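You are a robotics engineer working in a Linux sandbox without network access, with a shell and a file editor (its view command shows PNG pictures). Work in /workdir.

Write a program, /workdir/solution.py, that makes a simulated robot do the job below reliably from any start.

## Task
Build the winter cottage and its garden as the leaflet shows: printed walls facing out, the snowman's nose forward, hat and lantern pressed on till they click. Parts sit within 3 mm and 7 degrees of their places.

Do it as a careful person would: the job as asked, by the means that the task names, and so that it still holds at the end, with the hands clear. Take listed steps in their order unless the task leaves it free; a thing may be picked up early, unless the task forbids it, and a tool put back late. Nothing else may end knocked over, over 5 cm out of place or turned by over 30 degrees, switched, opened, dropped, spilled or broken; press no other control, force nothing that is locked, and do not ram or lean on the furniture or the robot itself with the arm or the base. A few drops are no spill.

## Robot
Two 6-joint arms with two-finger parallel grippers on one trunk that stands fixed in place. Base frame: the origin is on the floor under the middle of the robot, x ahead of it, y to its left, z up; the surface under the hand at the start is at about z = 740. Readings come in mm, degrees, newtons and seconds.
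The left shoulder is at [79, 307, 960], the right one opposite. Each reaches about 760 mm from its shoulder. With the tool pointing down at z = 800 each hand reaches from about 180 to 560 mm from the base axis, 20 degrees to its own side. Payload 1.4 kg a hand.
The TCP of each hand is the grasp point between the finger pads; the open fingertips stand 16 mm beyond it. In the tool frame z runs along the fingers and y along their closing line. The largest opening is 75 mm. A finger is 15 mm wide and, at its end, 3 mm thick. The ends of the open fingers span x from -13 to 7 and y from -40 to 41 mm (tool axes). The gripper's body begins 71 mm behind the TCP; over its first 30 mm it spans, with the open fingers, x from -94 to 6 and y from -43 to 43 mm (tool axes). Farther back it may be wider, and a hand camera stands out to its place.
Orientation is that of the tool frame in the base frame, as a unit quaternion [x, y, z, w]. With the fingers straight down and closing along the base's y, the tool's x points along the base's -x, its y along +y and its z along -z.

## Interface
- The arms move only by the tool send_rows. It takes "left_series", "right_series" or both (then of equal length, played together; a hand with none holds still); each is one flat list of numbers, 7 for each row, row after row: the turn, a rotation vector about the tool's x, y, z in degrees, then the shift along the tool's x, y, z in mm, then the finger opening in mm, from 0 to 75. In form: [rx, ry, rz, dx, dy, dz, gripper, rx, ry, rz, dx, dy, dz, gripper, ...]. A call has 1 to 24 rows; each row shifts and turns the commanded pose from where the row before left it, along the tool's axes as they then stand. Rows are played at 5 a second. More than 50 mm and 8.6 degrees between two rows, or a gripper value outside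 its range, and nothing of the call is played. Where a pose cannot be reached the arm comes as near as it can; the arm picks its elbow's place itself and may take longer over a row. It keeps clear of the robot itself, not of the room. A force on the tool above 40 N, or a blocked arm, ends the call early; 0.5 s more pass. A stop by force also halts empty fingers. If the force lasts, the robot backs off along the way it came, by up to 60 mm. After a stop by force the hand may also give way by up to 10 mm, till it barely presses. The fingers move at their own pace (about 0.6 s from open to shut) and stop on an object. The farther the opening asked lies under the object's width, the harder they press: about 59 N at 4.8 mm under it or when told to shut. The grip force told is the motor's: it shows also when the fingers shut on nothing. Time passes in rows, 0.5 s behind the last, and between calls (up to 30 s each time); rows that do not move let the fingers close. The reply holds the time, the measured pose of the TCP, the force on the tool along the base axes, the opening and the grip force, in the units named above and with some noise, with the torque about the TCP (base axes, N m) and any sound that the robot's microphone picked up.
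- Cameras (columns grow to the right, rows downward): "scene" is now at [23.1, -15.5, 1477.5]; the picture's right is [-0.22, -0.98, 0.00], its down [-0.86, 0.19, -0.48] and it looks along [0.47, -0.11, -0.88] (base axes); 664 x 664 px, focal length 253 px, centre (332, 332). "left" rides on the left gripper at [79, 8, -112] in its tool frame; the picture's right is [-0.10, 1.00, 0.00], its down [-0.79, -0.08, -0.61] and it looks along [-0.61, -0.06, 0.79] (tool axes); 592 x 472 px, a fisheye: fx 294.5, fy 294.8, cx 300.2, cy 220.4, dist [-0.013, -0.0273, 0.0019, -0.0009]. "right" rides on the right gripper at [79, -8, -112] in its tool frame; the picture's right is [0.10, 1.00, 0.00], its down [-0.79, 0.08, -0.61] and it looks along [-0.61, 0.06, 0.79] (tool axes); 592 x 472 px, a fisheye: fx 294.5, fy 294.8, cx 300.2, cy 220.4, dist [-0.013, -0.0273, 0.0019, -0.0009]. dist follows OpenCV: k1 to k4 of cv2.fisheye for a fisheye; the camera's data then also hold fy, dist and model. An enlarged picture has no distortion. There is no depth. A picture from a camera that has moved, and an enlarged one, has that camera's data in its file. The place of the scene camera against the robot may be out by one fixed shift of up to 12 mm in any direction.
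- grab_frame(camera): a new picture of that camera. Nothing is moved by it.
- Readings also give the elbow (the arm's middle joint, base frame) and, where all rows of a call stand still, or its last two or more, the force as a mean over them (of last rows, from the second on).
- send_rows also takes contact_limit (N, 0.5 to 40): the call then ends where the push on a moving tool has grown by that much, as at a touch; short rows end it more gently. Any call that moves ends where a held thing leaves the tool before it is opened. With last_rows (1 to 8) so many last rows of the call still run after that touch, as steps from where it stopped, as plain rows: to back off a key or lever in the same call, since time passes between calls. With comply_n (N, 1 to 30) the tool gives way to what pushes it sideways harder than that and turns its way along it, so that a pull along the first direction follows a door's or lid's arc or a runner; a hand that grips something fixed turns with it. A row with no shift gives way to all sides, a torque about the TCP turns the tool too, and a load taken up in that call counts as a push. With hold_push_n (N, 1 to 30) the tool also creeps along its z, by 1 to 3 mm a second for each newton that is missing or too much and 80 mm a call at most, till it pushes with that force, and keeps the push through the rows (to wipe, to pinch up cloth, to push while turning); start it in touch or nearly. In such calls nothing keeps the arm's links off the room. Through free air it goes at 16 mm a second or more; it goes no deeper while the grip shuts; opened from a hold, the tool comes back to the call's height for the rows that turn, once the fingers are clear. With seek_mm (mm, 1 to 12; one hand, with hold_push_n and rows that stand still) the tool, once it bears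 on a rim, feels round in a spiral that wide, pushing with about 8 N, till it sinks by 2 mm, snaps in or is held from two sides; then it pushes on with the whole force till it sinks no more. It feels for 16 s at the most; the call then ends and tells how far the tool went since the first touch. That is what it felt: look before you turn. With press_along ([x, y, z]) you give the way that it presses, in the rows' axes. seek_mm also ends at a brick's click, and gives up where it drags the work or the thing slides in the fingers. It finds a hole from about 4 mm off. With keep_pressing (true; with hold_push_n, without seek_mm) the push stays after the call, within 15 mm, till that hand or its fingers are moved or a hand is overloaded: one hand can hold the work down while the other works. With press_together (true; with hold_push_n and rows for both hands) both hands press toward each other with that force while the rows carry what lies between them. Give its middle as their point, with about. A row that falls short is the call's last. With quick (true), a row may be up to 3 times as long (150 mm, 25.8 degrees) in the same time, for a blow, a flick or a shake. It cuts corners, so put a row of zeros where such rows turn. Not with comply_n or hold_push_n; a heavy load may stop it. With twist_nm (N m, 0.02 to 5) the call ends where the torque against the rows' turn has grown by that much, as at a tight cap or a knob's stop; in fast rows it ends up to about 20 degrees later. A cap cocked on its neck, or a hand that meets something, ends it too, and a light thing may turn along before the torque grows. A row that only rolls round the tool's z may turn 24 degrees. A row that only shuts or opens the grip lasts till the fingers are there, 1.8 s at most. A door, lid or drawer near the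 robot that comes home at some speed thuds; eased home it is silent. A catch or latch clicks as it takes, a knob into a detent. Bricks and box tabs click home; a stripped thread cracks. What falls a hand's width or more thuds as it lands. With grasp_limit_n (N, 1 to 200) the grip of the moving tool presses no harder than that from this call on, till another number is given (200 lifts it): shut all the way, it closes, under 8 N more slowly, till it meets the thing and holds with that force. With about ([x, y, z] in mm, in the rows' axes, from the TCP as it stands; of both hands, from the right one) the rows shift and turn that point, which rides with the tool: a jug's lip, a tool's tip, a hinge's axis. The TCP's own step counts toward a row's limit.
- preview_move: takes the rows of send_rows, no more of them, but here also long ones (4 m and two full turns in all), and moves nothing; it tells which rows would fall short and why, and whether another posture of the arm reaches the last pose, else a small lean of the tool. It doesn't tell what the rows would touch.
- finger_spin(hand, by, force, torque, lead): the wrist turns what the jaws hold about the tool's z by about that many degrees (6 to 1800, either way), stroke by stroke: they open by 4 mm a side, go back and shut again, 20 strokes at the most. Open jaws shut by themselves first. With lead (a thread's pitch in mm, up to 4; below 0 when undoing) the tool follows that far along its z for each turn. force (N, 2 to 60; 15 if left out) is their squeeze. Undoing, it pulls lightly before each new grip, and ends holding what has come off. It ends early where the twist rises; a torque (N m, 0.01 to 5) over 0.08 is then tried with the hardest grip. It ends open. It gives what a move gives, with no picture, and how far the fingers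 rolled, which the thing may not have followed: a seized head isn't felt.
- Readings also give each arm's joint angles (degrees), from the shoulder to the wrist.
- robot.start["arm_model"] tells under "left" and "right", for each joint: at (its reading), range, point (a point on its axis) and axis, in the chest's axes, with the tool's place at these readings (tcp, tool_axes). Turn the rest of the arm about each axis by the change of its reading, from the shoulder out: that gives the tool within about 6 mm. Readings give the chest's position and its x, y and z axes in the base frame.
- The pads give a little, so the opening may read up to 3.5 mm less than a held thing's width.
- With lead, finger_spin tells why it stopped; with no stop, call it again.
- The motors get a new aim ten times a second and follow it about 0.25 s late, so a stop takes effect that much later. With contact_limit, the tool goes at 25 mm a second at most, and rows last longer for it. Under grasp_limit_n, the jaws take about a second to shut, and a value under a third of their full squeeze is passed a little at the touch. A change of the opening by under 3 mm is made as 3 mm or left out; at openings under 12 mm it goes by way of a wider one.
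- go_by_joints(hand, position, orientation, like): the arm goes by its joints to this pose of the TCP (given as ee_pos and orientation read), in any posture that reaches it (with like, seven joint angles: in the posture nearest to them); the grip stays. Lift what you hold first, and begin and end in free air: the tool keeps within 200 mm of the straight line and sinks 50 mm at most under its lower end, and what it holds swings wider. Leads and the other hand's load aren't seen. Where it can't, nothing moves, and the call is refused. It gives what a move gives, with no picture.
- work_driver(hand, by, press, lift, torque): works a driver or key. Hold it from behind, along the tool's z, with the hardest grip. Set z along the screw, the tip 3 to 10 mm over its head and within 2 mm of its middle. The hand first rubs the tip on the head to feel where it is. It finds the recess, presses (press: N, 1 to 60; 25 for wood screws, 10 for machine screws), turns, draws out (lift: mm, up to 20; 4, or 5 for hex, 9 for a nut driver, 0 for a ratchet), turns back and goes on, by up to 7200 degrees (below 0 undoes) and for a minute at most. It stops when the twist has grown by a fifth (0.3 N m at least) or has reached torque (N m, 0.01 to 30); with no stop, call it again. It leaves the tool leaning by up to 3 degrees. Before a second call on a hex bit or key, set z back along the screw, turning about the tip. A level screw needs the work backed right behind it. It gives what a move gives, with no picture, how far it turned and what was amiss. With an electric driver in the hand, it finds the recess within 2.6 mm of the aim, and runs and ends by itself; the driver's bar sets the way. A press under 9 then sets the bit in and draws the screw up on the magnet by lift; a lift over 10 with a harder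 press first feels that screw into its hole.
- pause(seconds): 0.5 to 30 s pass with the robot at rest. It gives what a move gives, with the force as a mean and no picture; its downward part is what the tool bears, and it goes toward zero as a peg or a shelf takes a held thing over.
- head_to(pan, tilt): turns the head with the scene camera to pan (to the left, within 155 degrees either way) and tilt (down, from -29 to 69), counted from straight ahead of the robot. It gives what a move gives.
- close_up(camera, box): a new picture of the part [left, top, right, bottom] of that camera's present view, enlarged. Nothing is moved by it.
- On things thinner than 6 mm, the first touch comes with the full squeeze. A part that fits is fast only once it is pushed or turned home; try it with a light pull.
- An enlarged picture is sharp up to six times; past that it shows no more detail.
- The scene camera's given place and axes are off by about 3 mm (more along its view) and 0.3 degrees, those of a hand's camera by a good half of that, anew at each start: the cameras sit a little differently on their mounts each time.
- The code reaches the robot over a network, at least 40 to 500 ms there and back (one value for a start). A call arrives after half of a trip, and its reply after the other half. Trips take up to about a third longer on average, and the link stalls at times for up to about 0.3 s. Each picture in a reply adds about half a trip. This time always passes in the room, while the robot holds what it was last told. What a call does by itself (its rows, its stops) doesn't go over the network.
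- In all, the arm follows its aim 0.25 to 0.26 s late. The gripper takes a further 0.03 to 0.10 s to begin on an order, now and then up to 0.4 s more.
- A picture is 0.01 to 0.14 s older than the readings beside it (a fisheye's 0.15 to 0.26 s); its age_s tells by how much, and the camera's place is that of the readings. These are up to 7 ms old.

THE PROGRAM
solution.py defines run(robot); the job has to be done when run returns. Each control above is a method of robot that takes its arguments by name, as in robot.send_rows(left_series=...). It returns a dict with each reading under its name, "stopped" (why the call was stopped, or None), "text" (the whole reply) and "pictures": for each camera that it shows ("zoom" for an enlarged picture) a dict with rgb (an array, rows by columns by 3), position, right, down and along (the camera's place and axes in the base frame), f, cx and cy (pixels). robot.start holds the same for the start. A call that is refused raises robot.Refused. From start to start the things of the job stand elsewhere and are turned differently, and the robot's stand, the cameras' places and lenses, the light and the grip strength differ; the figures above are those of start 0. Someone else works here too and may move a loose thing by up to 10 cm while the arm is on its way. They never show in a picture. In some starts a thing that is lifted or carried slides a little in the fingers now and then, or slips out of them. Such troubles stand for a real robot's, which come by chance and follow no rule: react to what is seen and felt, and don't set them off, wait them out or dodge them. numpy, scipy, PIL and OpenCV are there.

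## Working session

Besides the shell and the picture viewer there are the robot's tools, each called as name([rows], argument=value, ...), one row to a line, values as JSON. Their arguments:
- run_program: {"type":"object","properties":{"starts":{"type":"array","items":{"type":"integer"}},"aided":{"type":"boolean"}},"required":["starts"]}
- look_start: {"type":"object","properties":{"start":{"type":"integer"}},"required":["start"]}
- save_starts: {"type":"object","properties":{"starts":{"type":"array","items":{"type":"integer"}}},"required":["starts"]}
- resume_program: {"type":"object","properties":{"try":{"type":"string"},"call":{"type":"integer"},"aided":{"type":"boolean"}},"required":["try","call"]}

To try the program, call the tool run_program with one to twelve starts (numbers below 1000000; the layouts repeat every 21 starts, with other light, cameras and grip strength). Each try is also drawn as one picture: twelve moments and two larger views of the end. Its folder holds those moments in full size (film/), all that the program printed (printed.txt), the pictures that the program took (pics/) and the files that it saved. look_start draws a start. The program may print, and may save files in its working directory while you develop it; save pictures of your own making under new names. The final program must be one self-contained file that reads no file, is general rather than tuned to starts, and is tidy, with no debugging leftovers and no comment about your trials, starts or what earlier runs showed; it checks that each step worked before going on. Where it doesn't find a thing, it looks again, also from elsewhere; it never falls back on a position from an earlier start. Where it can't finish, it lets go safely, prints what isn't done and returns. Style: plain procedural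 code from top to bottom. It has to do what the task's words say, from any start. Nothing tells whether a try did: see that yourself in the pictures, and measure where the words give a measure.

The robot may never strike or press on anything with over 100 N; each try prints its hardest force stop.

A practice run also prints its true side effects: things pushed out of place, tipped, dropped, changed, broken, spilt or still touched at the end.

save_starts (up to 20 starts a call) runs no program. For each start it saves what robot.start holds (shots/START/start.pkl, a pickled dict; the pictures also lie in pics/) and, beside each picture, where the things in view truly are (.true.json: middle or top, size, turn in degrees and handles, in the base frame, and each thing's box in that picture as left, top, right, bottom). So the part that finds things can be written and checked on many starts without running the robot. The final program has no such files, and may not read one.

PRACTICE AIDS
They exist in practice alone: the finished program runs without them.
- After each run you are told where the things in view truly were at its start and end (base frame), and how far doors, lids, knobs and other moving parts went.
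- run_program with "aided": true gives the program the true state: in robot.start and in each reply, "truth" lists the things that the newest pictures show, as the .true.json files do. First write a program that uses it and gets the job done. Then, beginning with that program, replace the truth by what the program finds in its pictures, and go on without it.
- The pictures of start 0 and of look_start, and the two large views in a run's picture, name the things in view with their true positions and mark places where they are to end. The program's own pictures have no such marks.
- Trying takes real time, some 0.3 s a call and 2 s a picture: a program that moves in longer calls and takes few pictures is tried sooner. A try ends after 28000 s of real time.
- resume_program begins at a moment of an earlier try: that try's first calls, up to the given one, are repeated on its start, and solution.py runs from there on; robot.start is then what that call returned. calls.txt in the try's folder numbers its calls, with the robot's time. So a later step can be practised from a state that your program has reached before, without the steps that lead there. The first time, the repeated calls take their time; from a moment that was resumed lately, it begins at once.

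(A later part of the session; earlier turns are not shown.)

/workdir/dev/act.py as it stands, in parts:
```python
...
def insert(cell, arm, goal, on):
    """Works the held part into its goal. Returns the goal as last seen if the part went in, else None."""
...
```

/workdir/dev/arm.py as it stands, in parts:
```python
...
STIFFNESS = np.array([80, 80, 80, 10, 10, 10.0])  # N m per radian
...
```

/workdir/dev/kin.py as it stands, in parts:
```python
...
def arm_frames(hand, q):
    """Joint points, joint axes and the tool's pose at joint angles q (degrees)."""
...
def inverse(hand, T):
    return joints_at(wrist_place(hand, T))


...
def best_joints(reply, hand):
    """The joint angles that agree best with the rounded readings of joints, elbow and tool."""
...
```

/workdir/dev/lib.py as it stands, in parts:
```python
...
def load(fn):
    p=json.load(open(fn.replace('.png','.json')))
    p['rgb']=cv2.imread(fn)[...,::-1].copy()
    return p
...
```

```bash
cd /workdir/dev; cat > /tmp/a10.py <<'E'
import sys;sys.path.insert(0,'/workdir/dev')
from lib import *
for run in ['008_start13']:
  for h in ['right']:
    L=pickle.load(open('/workdir/runs/%s/log.pkl'%run,'rb'))
    prev=None
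    for tag,r,c in L[2:]:
        if 'right_ee_pos' not in r or tag=='pic': continue
        q=best_joints(r,h);a=inverse(h,c[h])
        P,A,T=arm_frames(h,q)
        J=np.vstack([np.cross(A,T[:3,3]-P).T/1000,A.T])
        w=np.hstack([r[h+'_contact_force'],r[h+'_torque']])
        lag=-np.degrees(J.T@w/STIFFNESS)
        pred=-np.linalg.solve(J.T,STIFFNESS*np.radians(a-q))
        if prev is not None: print('%-9s'%tag,'lag',' '.join('%5.2f'%v for v in (a-q)[:3]),'| by force',' '.join('%5.2f'%v for v in lag[:3]),'| dF',(w-pred)[:3].round(1),'dq3 %.2f'%(q-prev)[2])
        prev=q
E
python3 /tmp/a10.py | sed -n '1,75p'
```

```text
go        lag -0.25  0.54  0.67 | by force -0.17  0.60 -0.04 | dF [-4.8 -2.  -0.2] dq3 20.30
stair0.15 lag -0.12  0.41  0.80 | by force  0.00  0.51  0.47 | dF [-3.8 -1.6 -1.6] dq3 0.02
stair0.15 lag -0.02  0.26  0.94 | by force  0.12  0.55  0.46 | dF [-5.9 -2.4 -1.6] dq3 0.01
stair0.15 lag -0.04  0.13  0.20 | by force  0.20  0.15 -0.08 | dF [-1.5 -1.4 -0. ] dq3 0.90
stair0.15 lag  0.16 -0.02  0.34 | by force  0.14  0.42  0.36 | dF [-2.4 -0.8  0.4] dq3 0.00
stair0.15 lag  0.18 -0.11  0.23 | by force  0.35  0.61  1.34 | dF [2.8 0.7 0.2] dq3 0.27
stair0.15 lag  0.32 -0.30  0.39 | by force  0.16  0.09  0.23 | dF [-3.9 -0.7 -0.3] dq3 -0.02
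stair0.15 lag  0.20 -0.38  0.52 | by force  0.46  0.38  1.50 | dF [ 0.6 -0.3 -1.4] dq3 0.02
stair0.15 lag  0.31 -0.62  0.08 | by force -0.20 -0.70 -1.39 | dF [-9.  -2.   0.2] dq3 0.59
stair0.15 lag  0.26 -0.71  0.19 | by force  0.20 -0.07  0.30 | dF [-3.2 -0.9  0.3] dq3 0.04
stair0.15 lag  0.26 -0.85  0.35 | by force  0.35 -0.12 -0.01 | dF [-6.5 -2.8  0.3] dq3 -0.01
stair0.15 lag  0.36 -0.98  0.52 | by force  0.21 -0.09  0.65 | dF [-5.5 -1.4 -0.8] dq3 -0.02
stair0.15 lag  0.18 -1.11  0.60 | by force  0.40  0.25  0.95 | dF [-5.8 -2.8  0.3] dq3 0.07
stair0.15 lag  0.29 -1.23  0.74 | by force  0.13  0.06  1.08 | dF [-6.8 -1.7 -0.9] dq3 0.01
stair0.15 lag  0.37 -1.13  0.47 | by force  0.36  0.06  0.40 | dF [-7.3 -2.7  0.7] dq3 0.41
stair0.15 lag  0.13 -1.08  0.37 | by force -0.04  0.69  2.24 | dF [0.9 1.3 0.8] dq3 0.26
stair0.15 lag  0.16 -0.94  0.29 | by force  0.46  0.44  1.51 | dF [-0.2 -0.9  0.8] dq3 0.23
stair0.15 lag  0.16 -1.12  0.42 | by force  0.29  0.31  1.02 | dF [-4.3 -2.1  0.9] dq3 0.02
stair0.15 lag  0.09 -1.10  0.59 | by force  0.48  0.30  1.12 | dF [-4.8 -3.   0.2] dq3 -0.02
stair0.15 lag  0.03 -0.96  0.43 | by force  0.25  0.03  0.80 | dF [-3.8 -2.1 -0.3] dq3 0.01
stair0.15 lag -0.15 -0.80  0.28 | by force  0.01 -0.10  0.65 | dF [-2.2 -1.3 -0.5] dq3 -0.00
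stair0.15 lag -0.08 -0.68  0.14 | by force -0.17 -0.04  0.22 | dF [-3.2 -0.8  0.6] dq3 -0.01
stair0.15 lag -0.27 -0.53 -0.01 | by force  0.12 -0.17 -0.07 | dF [-1.6 -2.2  0.6] dq3 0.01
stair0.15 lag -0.27 -0.39 -0.16 | by force -0.40 -0.38 -0.55 | dF [-2.1 -0.5  0.6] dq3 -0.00
stair0.15 lag -0.38 -0.22 -0.31 | by force -0.28 -0.23 -0.30 | dF [0.9 0.  0.9] dq3 -0.01
stair0.15 lag -0.22 -0.04 -0.45 | by force -0.18 -0.63 -0.56 | dF [ 2.7  0.8 -0.5] dq3 -0.01
stair0.15 lag -0.33  0.07 -0.21 | by force -0.06 -0.11 -0.21 | dF [ 1.6 -0.2  0.3] dq3 -0.39
stair0.15 lag -0.28  0.18 -0.33 | by force  0.05 -0.57 -1.06 | dF [ 0.3 -1.1 -0.3] dq3 -0.03
stair0.15 lag -0.43  0.34 -0.46 | by force  0.02 -0.50 -1.17 | dF [ 1.6 -1.   0.3] dq3 -0.01
stair0.15 lag -0.32  0.51 -0.38 | by force -0.33 -0.06  0.09 | dF [ 6.1  2.4 -0.3] dq3 -0.23
stair0.15 lag -0.46  0.62 -0.51 | by force -0.16 -0.14 -0.70 | dF [4.3 0.5 0.6] dq3 -0.02
stair0.15 lag -0.52  0.61 -0.29 | by force -0.33 -0.41 -1.24 | dF [ 0.5 -0.7 -0.4] dq3 -0.37
stair0.15 lag -0.37  0.56 -0.22 | by force -0.30 -0.50 -1.39 | dF [-0.9 -1.  -0.7] dq3 -0.22
stair0.15 lag -0.31  0.71 -0.36 | by force -0.42 -0.96 -2.26 | dF [-2.2 -0.9 -1.1] dq3 -0.01
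stair0.15 lag -0.38  0.86 -0.51 | by force -0.13 -0.56 -1.27 | dF [ 3.9  0.3 -0.8] dq3 -0.00
stair0.15 lag -0.37  0.82 -0.60 | by force -0.42 -0.98 -2.27 | dF [ 0.5 -0.4 -0.6] dq3 -0.06
stair0.15 lag -0.40  0.95 -0.78 | by force -0.28  0.37 -0.58 | dF [7.1 1.9 2.9] dq3 0.03
stair0.4  lag -0.18  0.49 -0.33 | by force -0.26 -0.66 -1.99 | dF [-2.9 -1.6  0.1] dq3 -0.04
stair0.4  lag  0.18  0.14  0.05 | by force  0.40  0.29  0.05 | dF [-0.3 -0.9  0.6] dq3 0.02
stair0.4  lag  0.34 -0.22  0.47 | by force  0.10  0.01  0.29 | dF [-3.9 -0.6 -1.4] dq3 -0.02
stair0.4  lag  0.28 -0.56  0.47 | by force  0.34  0.60  1.99 | dF [ 1.8  0.7 -0.7] dq3 0.41
stair0.4  lag  0.29 -0.93  0.75 | by force  0.14  0.19  0.67 | dF [-8.  -2.5 -0.6] dq3 0.11
stair0.4  lag  0.29 -1.21  0.66 | by force  0.12 -0.22 -0.24 | dF [-11.8  -4.1   0.1] dq3 0.49
stair0.4  lag  0.19 -0.94  0.31 | by force  0.19 -0.17  0.76 | dF [-2.6 -0.9 -0.8] dq3 0.75
stair0.4  lag  0.27 -1.10  0.61 | by force  0.26 -0.17  0.68 | dF [-6.1 -2.2 -1.2] dq3 0.11
stair0.4  lag -0.09 -0.76  0.18 | by force -0.01 -0.81 -1.23 | dF [-8.4 -3.9 -0.6] dq3 0.03
stair0.4  lag -0.21 -0.33 -0.27 | by force -0.02  0.24  0.50 | dF [2.7 0.5 1.9] dq3 0.05
stair0.4  lag -0.44  0.09 -0.02 | by force  0.40  0.53  1.11 | dF [ 5.4 -0.6  0.5] dq3 -0.65
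stair0.4  lag -0.30  0.41 -0.41 | by force -0.56 -0.77 -1.90 | dF [-2.2 -0.2 -0.2] dq3 -0.01
stair0.4  lag -0.40  0.57 -0.32 | by force -0.53 -0.63 -1.35 | dF [ 0.4  0.4 -0.9] dq3 -0.49
stair0.4  lag -0.49  0.78 -0.49 | by force -0.44 -0.12 -0.77 | dF [4.2 1.2 0.5] dq3 -0.23
stair0.4  lag -0.31  0.69 -0.53 | by force -0.36 -0.48 -1.12 | dF [ 3.4  1.3 -0.3] dq3 -0.36
stair0.4  lag -0.29  0.60 -0.26 | by force -0.28 -0.18 -0.59 | dF [ 2.6  0.8 -0.3] dq3 -0.67
rand1     lag  0.19  0.28 -0.05 | by force  0.21  0.29 -0.13 | dF [-0.1 -0.1  0.7] dq3 -0.03
wait      lag  0.19  0.26 -0.04 | by force  0.12 -0.25 -0.74 | dF [-1.7 -0.4 -0.6] dq3 -0.01
rand4     lag -0.37 -0.20  0.28 | by force -0.26  0.47  1.16 | dF [ 1.3  0.3 -0.1] dq3 0.40
rand1     lag  0.05 -0.69 -0.14 | by force  0.35  0.25  1.38 | dF [4.6 1.  1.1] dq3 -0.03
rand4     lag  0.19 -0.28 -0.01 | by force  0.07 -0.22 -0.85 | dF [-4.9 -1.4  1.1] dq3 0.65
rand1     lag -0.40 -0.84  0.04 | by force -0.31 -0.45 -0.58 | dF [-5.7 -2.4  0.7] dq3 0.01
rand4     lag -0.32  0.88 -0.14 | by force -0.07  0.59 -0.14 | dF [ 3.4 -0.1  1.6] dq3 -0.01
rand1     lag  0.36  0.54 -0.48 | by force -0.00 -0.94 -1.98 | dF [-1.2  0.4 -1. ] dq3 -0.18
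rand4     lag  0.05 -1.09 -0.52 | by force  0.22 -0.39  0.07 | dF [ 0.8 -0.2  1.7] dq3 -0.91
rand1     lag  0.21  0.50  0.03 | by force  0.03  0.39  0.53 | dF [ 3.6  1.7 -0.1] dq3 0.94
wait      lag  0.12  0.48  0.01 | by force  0.07  0.41  0.53 | dF [3.7 1.6 0.1] dq3 0.02
rand4     lag -0.08 -1.23 -0.36 | by force  0.12 -0.84 -0.53 | dF [-3.  -1.5  0.7] dq3 -1.20
rand1     lag -0.45 -0.90 -0.71 | by force -0.34 -0.82 -1.47 | dF [-3.3 -1.6  2.6] dq3 0.02
rand4     lag  0.16  0.10 -0.63 | by force  0.13 -0.81 -1.61 | dF [ 0.2 -0.4  0.6] dq3 -0.82
rand1     lag  0.21 -0.17  0.12 | by force  0.05 -0.06  0.15 | dF [-1.   0.4 -0.4] dq3 0.03
rand4     lag -0.31  0.81  0.53 | by force -0.01  1.11  1.47 | dF [ 3.8  0.4 -0.7] dq3 0.41
rand1     lag -0.43  0.11 -1.18 | by force -0.34 -0.76 -1.35 | dF [5.9 1.4 1.8] dq3 -0.11
rand4     lag  0.17 -0.68 -0.09 | by force  0.27 -0.37 -0.45 | dF [-3.4 -1.4  1. ] dq3 1.90
rand1     lag -0.33 -0.65 -0.92 | by force  0.07 -1.30 -1.05 | dF [ 3.4 -0.4 -0.4] dq3 -0.20
wait      lag -0.25 -0.70 -0.82 | by force  0.10 -0.40 -0.31 | dF [ 3.4 -0.1  2.3] dq3 -0.09
rand4     lag -0.31  0.95 -0.86 | by force -0.24 -0.06 -0.65 | dF [8.8 2.6 1.1] dq3 -0.04
rand1     lag -0.14 -0.64 -0.44 | by force -0.12 -0.51 -0.15 | dF [1.2 0.4 0.3] dq3 -1.85
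```

```bash
cd /workdir; ls; ls dev; wc -l dev/*.py; nproc; free -g
```

```text
dev
pics
runs
shots
solution.py
start0
act.py
arm.py
base_exp.py
build.py
dev.py
e1.py
e2.py
e3.py
e4.py
e5.py
e6.py
e7.py
e8.py
e9.py
find.py
geo.py
head.py
kin.py
lib.py
log.sh
look.py
ortho.py
plan.py
room.py
shapes.py
sheet.py
starts.pkl
survey.py
vis.py
   296 dev/act.py
   221 dev/arm.py
    50 dev/base_exp.py
    10 dev/build.py
   100 dev/dev.py
    38 dev/e1.py
    15 dev/e2.py
    26 dev/e3.py
    48 dev/e4.py
    51 dev/e5.py
    42 dev/e6.py
    36 dev/e7.py
    24 dev/e8.py
    48 dev/e9.py
   118 dev/find.py
   175 dev/geo.py
     8 dev/head.py
   112 dev/kin.py
    52 dev/lib.py
   194 dev/look.py
    20 dev/ortho.py
   126 dev/plan.py
    95 dev/room.py
   174 dev/shapes.py
    14 dev/sheet.py
   148 dev/survey.py
   194 dev/vis.py
  2435 total
2
               total        used        free      shared  buff/cache   available
Mem:               3           0           3           0           0           3
Swap:              0           0           0
```

```bash
cd /workdir/dev; cat head.py kin.py geo.py arm.py
```

```text
import cv2
import numpy as np
from scipy.ndimage import gaussian_filter1d, maximum_filter1d
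from scipy.spatial import ConvexHull
from scipy.spatial.transform import Rotation

PIXEL_CENTRE = 0.5
TABLE = 740.0


# ---------------------------------------------------------------- poses and the arms' geometry

SIDE = {"left": 1.0, "right": -1.0}
JOINT_RANGE = np.array([[-148, 173], [-88, 118], [2, 175], [-88, 88], [2, 178], [-118, 118.0]])
UPPER, FORE, BEND = 264.0, np.hypot(60, 245), np.arctan2(60, 245)
REACH = 512.0
DOWN = np.diag([-1.0, 1, -1])


def rot(vector):
    """Rotation matrix of a rotation vector in radians."""
    x, y, z = vector
    a = np.sqrt(x * x + y * y + z * z)
    K = np.array([[0, -z, y], [z, 0, -x], [-y, x, 0.0]])
    if a < 1e-9:
        return np.eye(3) + K
    return np.eye(3) + np.sin(a) / a * K + (1 - np.cos(a)) / (a * a) * K @ K


def rotvec(R):
    return Rotation.from_matrix(R).as_rotvec()


def turn(axis, degrees):
    axis = np.eye(3)["xyz".index(axis)] if isinstance(axis, str) else np.asarray(axis, float)
    return rot(axis * np.radians(degrees))


def pose(R=None, p=(0, 0, 0)):
    T = np.eye(4)
    if R is not None:
        T[:3, :3] = R
    T[:3, 3] = p
    return T


def inv(T):
    return pose(T[:3, :3].T, -T[:3, :3].T @ T[:3, 3])


def apply(T, points):
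    return np.asarray(points, float) @ T[:3, :3].T + T[:3, 3]


def arm_frames(hand, q):
    """Joint points, joint axes and the tool's pose at joint angles q (degrees)."""
    s = SIDE[hand]
    points = np.array([[60, 300 * s, 919.1], [80, 300 * s, 960], [80, 300 * s, 1224], [20, 300 * s, 1469],
                       [20, 300 * s, 1543], [20, 300 * s, 1543.0]])
    axes = np.array([[0, 0, -s], [0, 1, 0], [0, 1, 0], [0, 1, 0], [-s, 0, 0], [0, 1, 0.0]])
    T = np.eye(4)
    for i in range(6):
        R = turn(axes[i], q[i])
        step = pose(R, points[i] - R @ points[i])
        points[i], axes[i] = apply(T, points[i]), T[:3, :3] @ axes[i]
        T = T @ step
    return points, axes, T @ pose(np.array([[1, 0, 0], [0, 0, -s], [0, s, 0]]), (64, 133.7 * s, 1543))


def forward(hand, q):
    return arm_frames(hand, q)[2]


def wrist_place(hand, T):
    """Tool poses as: first joint, reach and height of the fourth joint, its pitch, fifth and sixth joint."""
    s = SIDE[hand]
    wrist = T[..., :3, 3] - 44 * T[..., :3, 0] - 166.3 * T[..., :3, 2] - (60, 300 * s, 960)
    azimuth = np.arctan2(wrist[..., 1], wrist[..., 0])
    c, n = np.cos(azimuth)[..., None], np.sin(azimuth)[..., None]
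    out, aside, up = c * T[..., 0, :3] + n * T[..., 1, :3], c * T[..., 1, :3] - n * T[..., 0, :3], T[..., 2, :3]
    pitch = np.arctan2(out[..., 2], up[..., 2]) % (2 * np.pi)
    hinge = np.cos(pitch)[..., None] * out - np.sin(pitch)[..., None] * up
    return np.stack([np.degrees(-s * azimuth), np.hypot(wrist[..., 0], wrist[..., 1]) - 20 - 74 * np.sin(pitch),
                     wrist[..., 2] - 74 * np.cos(pitch), np.degrees(pitch),
                     np.degrees(np.arccos(np.clip(-s * aside[..., 2], -1, 1))),
                     np.degrees(np.arctan2(s * hinge[..., 1], hinge[..., 0]))], -1)


def joints_at(place):
    """Joint angles, elbow up, for such a place; one that is too far is drawn in at the same height."""
    q1, r, h, pitch, q5, q6 = np.moveaxis(place, -1, 0)
    r = np.minimum(r, np.sqrt(np.maximum((REACH + 2) ** 2 - h * h, 1)))
    c = np.clip((r * r + h * h - UPPER ** 2 - FORE ** 2) / (2 * UPPER * FORE), -1, 1)
    q2 = np.degrees(np.arctan2(r, h) - np.arctan2(FORE * np.sqrt(1 - c * c), UPPER + FORE * c))
    q3 = np.degrees(np.arccos(c) + BEND)
    return np.stack([q1, q2, q3, pitch - q2 - q3, q5, q6], -1)


def inverse(hand, T):
    return joints_at(wrist_place(hand, T))


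def read_pose(reply, hand):
    return pose(Rotation.from_quat(reply[hand + "_orientation"]).as_matrix(), reply[hand + "_ee_pos"])


def read_joints(reply, hand):
    return np.array(reply[hand + "_joint angles"], float)[[0, 1, 3, 4, 5, 6]]


def best_joints(reply, hand):
    """The joint angles that agree best with the rounded readings of joints, elbow and tool."""
    q = read_joints(reply, hand)
    points, axes, T = arm_frames(hand, q)
    told = read_pose(reply, hand)
    tool = np.radians(np.cross(axes, T[:3, 3] - points)).T
    elbow = np.radians(np.cross(axes, points[2] - points)).T * [1, 1, 0, 0, 0, 0]
    A = np.vstack([np.eye(6) / 0.035, tool / 0.08, elbow / 0.35])
    b = np.hstack([np.zeros(6), (told[:3, 3] - T[:3, 3]) / 0.08, (reply[hand + "_elbow"] - points[2]) / 0.35])
    return q + np.linalg.lstsq(A, b, rcond=None)[0]


# ---------------------------------------------------------------- shapes

def solid(points):
    """A convex piece: its faces as half-spaces, and a sphere around it."""
    points = np.asarray(points, float)
    faces = np.unique(ConvexHull(points).equations.round(5), axis=0)
    centre = (points.min(0) + points.max(0)) / 2
    return {"normals": faces[:, :3], "offsets": faces[:, 3], "centre": centre, "corners": points,
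            "radius": np.linalg.norm(points - centre, axis=1).max()}


def box(x0, x1, y0, y1, z0, z1):
    return np.array([[x, y, z] for x in (x0, x1) for y in (y0, y1) for z in (z0, z1)], float)


def ring(r, z, n=24, centre=(0, 0)):
    a = np.arange(n) * 2 * np.pi / n
    return np.stack([centre[0] + r * np.cos(a), centre[1] + r * np.sin(a), np.full(n, float(z))], 1)


def line_marks(a, b, step=2.0, bright=(0, 0, 0), trim=0.6):
    """Points along a straight edge, as rows of: point, tangent, way to the brighter side (zero if unknown)."""
    a, b = np.asarray(a, float), np.asarray(b, float)
    length = np.linalg.norm(b - a)
    n = max(2, int(round(length / step)))
    trim = min(trim, length / 4)
    t = (b - a) / length
    points = a + np.outer(trim + (np.arange(n) + 0.5) / n * (length - 2 * trim), t)
    return np.hstack([points, np.tile(t, (n, 1)), np.tile(bright, (n, 1))])


def loop_marks(corners, step=2.0, bright=0):
    """Edges of a closed outline; for a level, counter-clockwise one, bright is +1 inside or -1 outside."""
    corners = np.asarray(corners, float)
    marks = []
    for a, b in zip(corners, np.roll(corners, -1, 0)):
        inward = np.cross([0, 0, 1], b - a) / np.linalg.norm(b - a)
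        marks.append(line_marks(a, b, step, bright * inward))
    return np.vstack(marks)


def circle_marks(r, z, centre=(0, 0), step=2.0, bright=0):
    n = max(16, int(2 * np.pi * r / step))
    out = ring(1, 0, n)
    return np.hstack([ring(r, z, n, centre), np.cross([0, 0, 1], out), -bright * out])


def rectangle(cx, cy, lx, ly, z):
    return [(cx - lx / 2, cy - ly / 2, z), (cx + lx / 2, cy - ly / 2, z),
            (cx + lx / 2, cy + ly / 2, z), (cx - lx / 2, cy + ly / 2, z)]


def surface_points(corners, step):
    """Points with normals spread over the faces of a convex piece."""
    hull = ConvexHull(corners)
    rows = []
    for triangle, face in zip(hull.simplices, hull.equations):
        a, b, c = hull.points[triangle]
        n = int(np.ceil(max(np.linalg.norm(b - a), np.linalg.norm(c - a), np.linalg.norm(c - b)) / step * 1.5))
        i, j = np.nonzero(np.add.outer(np.arange(n + 1), np.arange(n + 1)) <= n)
        points = a + np.outer(i / n, b - a) + np.outer(j / n, c - a)
        rows.append(np.hstack([points, np.tile(face[:3], (len(i), 1))]))
    rows = np.vstack(rows)
    return rows[np.unique(np.round(rows[:, :3] / step + 0.21), axis=0, return_index=True)[1]]


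def whole(solids, marks, contour, skin, materials):
    corners = np.vstack([piece["corners"] for piece in solids])
    centre = (corners.min(0) + corners.max(0)) / 2
    return {"solids": solids, "marks": np.vstack([np.zeros((0, 9))] + list(marks)), "skin": skin,
            "contour": np.array(contour, float).reshape(-1, 4), "materials": np.array(materials, "U6"),
            "corners": corners, "centre": centre, "radius": np.linalg.norm(corners - centre, axis=1).max()}


def shape(pieces, marks=(), contour=(), step=3.0):
    """pieces: (corners of a convex piece, its material); marks: edges; contour: profile of the round faces."""
    solids = [solid(corners) for corners, _ in pieces]
    skin, materials = [], []
    for corners, material in pieces:
        rows = surface_points(corners, step)
        rows = rows[distance_to(solids, rows[:, :3] + 0.4 * rows[:, 3:]) > 0]
        skin.append(rows)
        materials += [material] * len(rows)
    return whole(solids, marks, contour, np.vstack(skin), materials)


def turned_shape(sections, circles, pieces=(), marks=(), step=2.0):
    """A round part. sections: convex (radius, height) profiles with materials; circles: its sharp rims."""
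    contour, pieces = [], list(pieces)
    for profile, material in sections:
        pieces.append((np.vstack([ring(r, z, 20) for r, z in profile]), material))
        for (r0, z0), (r1, z1) in zip(profile, profile[1:]):
            length = np.hypot(r1 - r0, z1 - z0)
            n = max(1, int(round(length / 1.2)))
            for t in (np.arange(n) + 0.5) / n:
                contour.append((r0 + t * (r1 - r0), z0 + t * (z1 - z0), (z1 - z0) / length, (r0 - r1) / length))
    marks = list(marks) + [circle_marks(r, z, step=1.4) for r, z in circles]
    return shape(pieces, marks, contour, step)


def joined(members):
    """One shape made of several (shape, pose)."""
    marks, skin, solids = [], [], []
    for form, T in members:
        R = T[:3, :3].T
        marks.append(np.hstack([apply(T, form["marks"][:, :3]), form["marks"][:, 3:6] @ R, form["marks"][:, 6:] @ R]))
        skin.append(np.hstack([apply(T, form["skin"][:, :3]), form["skin"][:, 3:] @ R]))
        solids += [solid(apply(T, piece["corners"])) for piece in form["solids"]]
    return whole(solids, marks, [], np.vstack(skin), np.hstack([form["materials"] for form, _ in members]))


def distance_to(solids, points):
    """Distance of each point from the nearest piece (negative inside; never too large)."""
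    best = np.full(len(points), np.inf)
    for piece in solids:
        best = np.minimum(best, (points @ piece["normals"].T + piece["offsets"]).max(1))
    return best


def hidden(solids, eye, points, grow):
    """Which points are hidden from the eye by the pieces, these grown by so many mm."""
    out = np.zeros(len(points), bool)
    rays = points - eye
    squares = (rays * rays).sum(1)
    for piece in solids:
        t = np.clip(rays @ (piece["centre"] - eye) / squares, 0, 1)
        near = np.linalg.norm(eye + t[:, None] * rays - piece["centre"], axis=1) < piece["radius"] + abs(grow)
        near = np.nonzero(near & ~out)[0]
        if len(near) == 0:
            continue
        start = piece["normals"] @ eye + piece["offsets"] - grow
        slope = rays[near] @ piece["normals"].T
        slope[np.abs(slope) < 1e-9] = 1e-9
        t = -start / slope
        enter = np.where(slope < 0, t, 0).max(1)
        leave = np.where(slope > 0, t, 1).min(1)
        out[near] = np.maximum(enter, 0) < np.minimum(leave, 1)
    return out


def covered(screens, eye, points):
    """screens: (shape, pose, margin) of everything that may stand in the way."""
    out = np.zeros(len(points), bool)
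    rays = points - eye
    squares = (rays * rays).sum(1)
    for form, T, margin in screens:
        middle = apply(T, form["centre"]) - eye
        t = np.clip(rays @ middle / squares, 0, 1)
        near = np.nonzero(~out & (np.linalg.norm(t[:, None] * rays - middle, axis=1) < form["radius"] + abs(margin)))[0]
        if len(near):
            back = inv(T)
            out[near] = hidden(form["solids"], apply(back, eye), apply(back, points[near]), margin)
    return out


def visible_marks(form, T, eye, screens=()):
    """The edges of a shape at pose T that the eye sees, in the base frame."""
    local = apply(inv(T), eye)
    marks = [form["marks"]]
    if len(form["contour"]):
        r, z, nr, nz = form["contour"].T
        c = (nr * r + nz * (z - local[2])) / np.maximum(nr * np.hypot(local[0], local[1]), 1e-9)
        ok = np.abs(c) < 0.98
        for sign in (-1, 1):
            a = np.arctan2(local[1], local[0]) + sign * np.arccos(c[ok])
            points = np.stack([r[ok] * np.cos(a), r[ok] * np.sin(a), z[ok]], 1)
            tangents = np.cross(np.stack([nr[ok] * np.cos(a), nr[ok] * np.sin(a), nz[ok]], 1), points - local)
            tangents /= np.linalg.norm(tangents, axis=1, keepdims=True)
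            marks.append(np.hstack([points, tangents, 0 * points]))
    marks = np.vstack(marks)
    marks = marks[~hidden(form["solids"], local, marks[:, :3], -0.08)]
    marks = np.hstack([apply(T, marks[:, :3]), marks[:, 3:6] @ T[:3, :3].T, marks[:, 6:] @ T[:3, :3].T])
    return marks[~covered(screens, eye, marks[:, :3])]


# ---------------------------------------------------------------- where a hand truly is

STIFFNESS = np.array([80, 80, 80, 10, 10, 10.0])  # N m per radian
FRICTION = [[0.22, 0.75, 0.4, 0.4, 0.45, 0.42], [-0.22, -0.95, -0.55, -0.55, -0.45, -0.42]]  # degrees, each way
MIDDLE = np.array([450.0, 0, 760])
ERRORS = np.hstack([  # how far each unknown of an arm may be off: its stand, its camera's seat, then those of slack()
    [10] * 3, [0.007] * 3, [1.5] * 3, [0.004] * 3, [0.12] * 6, [2.0] * 6, [0.4] * 4, [0.15] * 2, [0.15] * 3])
PASSING = slice(12, 18)


def new_arm(start, hand):
    q = best_joints(start, hand)
    return {"hand": hand, "q": q, "aim": q, "way": np.zeros(6), "lag": np.array(FRICTION), "opening": 75.0,
            "width": start[hand + "_width"], "holds": None, "errors": 0 * ERRORS, "doubt": np.diag(ERRORS ** 2),
            "seat": inv(forward(hand, q)) @ make_view(start["pictures"][hand])["T"],
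            "lens": make_view(start["pictures"][hand])}


def slack(hand, q, way):
    """How the links stand off their motors per unit of: passing errors, offsets, sag, and play under load and motion."""
    points, axes, T = arm_frames(hand, q)
    lever = -np.cross(axes, apply(T, (-30, 0, -90)) - points)[:, 2]
    E = np.eye(6)
    return np.hstack([E, E, (E * lever / (300, 300, 300, 100, 100, 100))[:, 1:5], (E * np.tanh(lever / 15))[:, 3:5],
                      (E * way)[:, [0, 4, 5]]])


def stand(arm):
    return shifted(np.eye(4), MIDDLE, arm["errors"][:6])


def link_angles(arm):
    return arm["q"] + slack(arm["hand"], arm["q"], arm["way"]) @ arm["errors"][12:]


def tool_pose(arm):
    return stand(arm) @ forward(arm["hand"], link_angles(arm))


def camera_pose(arm):
    return tool_pose(arm) @ shifted(arm["seat"], arm["seat"][:3, 3], arm["errors"][6:12])


def carried(twists, start, end):
    """Twists (columns) about one point, told about another."""
    return np.vstack([twists[:3] + np.cross(twists[3:].T, end - start).T, twists[3:]])


def camera_effects(arm, pivot):
    """The twist of the hand's camera about the pivot, per unit of each unknown."""
    points, axes, T = arm_frames(arm["hand"], link_angles(arm))
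    joints = np.radians(np.vstack([np.cross(axes, pivot - points).T, axes.T]))
    return np.hstack([carried(np.eye(6), MIDDLE, pivot),
                      carried(np.kron(np.eye(2), T[:3, :3]), apply(T, arm["seat"][:3, 3]), pivot),
                      joints @ slack(arm["hand"], arm["q"], arm["way"])])


def camera_doubt(arm, pivot):
    effects = camera_effects(arm, pivot)
    return effects @ arm["doubt"] @ effects.T


def learn_errors(arm, pivot, own, found):
    """Updates an arm's unknowns from a fit of something whose place is known, but for the covariance own."""
    effects = camera_effects(arm, pivot)
    gain = arm["doubt"] @ effects.T @ np.linalg.inv(effects @ arm["doubt"] @ effects.T + own)
    rest = np.eye(len(ERRORS)) - gain @ effects
    doubt = rest @ arm["doubt"] @ rest.T + gain @ (found["cov"] + own) @ gain.T
    arm["errors"], arm["doubt"] = arm["errors"] - gain @ found["twist"], (doubt + doubt.T) / 2


def note_reply(arm, reply):
    """Takes in new readings; the passing errors fade with the way gone."""
    q = best_joints(reply, arm["hand"])
    step = q - arm["q"]
    kept = np.ones(len(ERRORS))
    kept[PASSING] = np.exp(-np.linalg.norm(step) / 60)
    arm["errors"] = kept * arm["errors"]
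    arm["doubt"] = arm["doubt"] * np.outer(kept, kept) + np.diag((1 - kept ** 2) * ERRORS ** 2)
    arm["q"], arm["width"] = q, reply[arm["hand"] + "_width"]
    return step


# ---------------------------------------------------------------- moving

def sync_command(cell, arm):
    """Sets the arm's command to where the arm stands."""
    T = forward(arm["hand"], arm["q"])
    arm["aim"] = arm["q"]
    note_reply(arm, cell["robot"].go_by_joints(hand=arm["hand"], position=T[:3, 3].tolist(),
                                               orientation=Rotation.from_matrix(T[:3, :3]).as_quat().tolist()))


def send_aims(cell, arm, aims, **options):
    """Sends the motors through these aims, a row or more for each. Returns why it was stopped, or None."""
    hand, rows = arm["hand"], []
    for aim in aims:
        for n in range(1, 60):
            poses = [forward(hand, q) for q in np.linspace(arm["aim"], aim, n + 1)]
            steps = [inv(a) @ b for a, b in zip(poses, poses[1:])]
            steps = np.array([np.hstack([np.degrees(rotvec(step[:3, :3])), step[:3, 3]]) for step in steps])
            if np.linalg.norm(steps[:, :3], axis=1).max() < 8.5 and np.linalg.norm(steps[:, 3:], axis=1).max() < 49:
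                break
        rows += [step + [float(arm["opening"])] for step in steps.tolist()]
        arm["aim"] = aim
    for part in np.array_split(np.array(rows), (len(rows) + 23) // 24):
        reply = cell["robot"].send_rows(**{hand + "_series": part.ravel().tolist()}, **options)
        arm["step"], arm["text"] = note_reply(arm, reply), reply["text"]
        if reply["stopped"]:
            sync_command(cell, arm)
            return reply["stopped"]
    return None


def play(cell, arm, links, pushes=None, **options):
    """Moves through these link angles. The aims lead by the joints' friction, and by what the pushes (N) need."""
    hand, way, at = arm["hand"], arm["way"], link_angles(arm)
    lead = np.clip(arm["aim"] - arm["q"], 0.5 * arm["lag"][1], 0.5 * arm["lag"][0])
    aims = []
    for k, q in enumerate(links):
        moves = np.abs(q - at) > 0.02
        if k == 0:
            start = np.sign(links[min(2, len(links) - 1)] - at) * (np.abs(links[min(2, len(links) - 1)] - at) > 0.05)
            aims.append(arm["q"] + np.where(start == 0, lead, 0.85 * np.where(start > 0, *arm["lag"])))
        way, at = np.where(moves, np.sign(q - at), way), np.where(moves, q, at)
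        lead = np.where(moves, np.where(way > 0, *arm["lag"]), lead)
        aims.append(at - slack(hand, at, way) @ arm["errors"][12:] + lead)
        if pushes is not None:
            points, axes, T = arm_frames(hand, at)
            spot = apply(T, arm.get("touch", (0, 0, 0)))
            aims[-1] = aims[-1] + np.degrees(np.cross(axes, spot - points) @ pushes[k] / 1000 / STIFFNESS)
    if pushes is not None:
        aims = aims[1:]
    stopped = send_aims(cell, arm, np.clip(aims, JOINT_RANGE[:, 0] + 0.5, JOINT_RANGE[:, 1] - 0.5), **options)
    arm["way"] = way
    if pushes is None and not stopped:
        trail = arm["aim"] - arm["q"]
        side = (way < 0).astype(int), np.arange(6)
        plain = (arm["step"] * way > 0.5) & (np.abs(trail - np.array(FRICTION)[side]) < 0.45)
        arm["lag"][side] += 0.2 * plain * (trail - arm["lag"][side])
    return stopped


def eased(length):
    """Shares of a way, row by row, with a soft start and a softer end; length is counted in full steps."""
    n = int(np.ceil(length)) + 3
    k = np.arange(n)
    speeds = np.minimum(np.minimum(1, 0.45 * (k + 1)), 0.09 * (n - k) ** 1.7)
    return np.cumsum(speeds) / speeds.sum()


def between(A, B, shares, pivot=(0, 0, 0)):
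    """Poses on the way from A to B; the pivot, given in their own axes, goes straight."""
    start = apply(A, pivot)
    twist = np.hstack([apply(B, pivot) - start, rotvec(B[:3, :3] @ A[:3, :3].T)])
    return np.array([shifted(A, start, share * twist) for share in shares])


def follow(cell, arm, poses, pushes=None, **options):
    return play(cell, arm, inverse(arm["hand"], inv(stand(arm)) @ np.array(poses)), pushes, **options)


def glide(cell, arm, T, step=20.0):
    """Moves the tool straight to the pose T, by about so many mm a row."""
    A = tool_pose(arm)
    length = max(np.linalg.norm(T[:3, 3] - A[:3, 3]) / step, np.degrees(np.linalg.norm(rotvec(T[:3, :3] @ A[:3, :3].T))) / 6)
    return follow(cell, arm, between(A, T, eased(length)))


def lifted(T, dz):
    return pose(None, (0, 0, dz)) @ T


def set_fingers(cell, arm, opening, **options):
    arm["opening"] = opening
    send_aims(cell, arm, [arm["aim"]], **options)
    return arm["width"]


def travel(cell, arm, T, opening=None):
    """Takes the hand, with what it holds, over everything to the pose T."""
    hand = arm["hand"]
    cloud = hand_cloud(hand, max(arm["width"], opening or 0))
    if arm["holds"]:
        thing = cell["things"][arm["holds"]]
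        cloud = np.vstack([cloud, apply(thing["grip"], thing["form"]["skin"][::2, :3])])
    heights = widened(height_map(cell), 12)
    ends = [wrist_place(hand, inv(stand(arm)) @ end) for end in (tool_pose(arm), T)]
    for swing in (0, 50, 100, 150):
        places = np.linspace(*ends, 31)
        places[:, 1] += swing * np.sin(np.linspace(0, np.pi, 31)) ** 0.7
        for _ in range(2):
            poses = np.array([stand(arm) @ forward(hand, q) for q in joints_at(places)])
            points = cloud @ poses[:, :3, :3].transpose(0, 2, 1) + poses[:, None, :3, 3]
            lift = (height_at(heights, points) - points[..., 2]).max(1) + 15
            lift = np.maximum(gaussian_filter1d(maximum_filter1d(lift, 5), 1.0), lift).clip(0)
            places[:, 2] += np.minimum(np.maximum.accumulate(lift), np.maximum.accumulate(lift[::-1])[::-1])
        if not at_trunk(points[2:-2], 0).any():
            break
    rows = []
    for leg in (np.array([ends[0], places[0]]), places, np.array([places[-1], ends[1]])):
        steps = np.abs(np.diff(leg, axis=0))
        steps = np.maximum(np.linalg.norm(steps[:, :3] * (9, 1, 1), axis=1) / (42 if len(leg) > 2 else 25),
                           np.linalg.norm(steps[:, [0, 3, 4, 5]], axis=1) / 7.5)
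        gone = np.hstack([0, np.cumsum(steps)])
        if gone[-1] > 0.02:
            rows += list(np.stack([np.interp(gone[-1] * eased(gone[-1]), gone, column) for column in leg.T], 1))
    if opening is not None:
        arm["opening"] = opening
    return play(cell, arm, joints_at(np.array(rows))) if rows else None


def parking(hand):
    return pose(turn("z", 55 * SIDE[hand]) @ DOWN, (200, 500 * SIDE[hand], 1000))


def park(cell, arm):
    if np.linalg.norm(tool_pose(arm)[:3, 3] - parking(arm["hand"])[:3, 3]) > 30:
        travel(cell, arm, parking(arm["hand"]))
```

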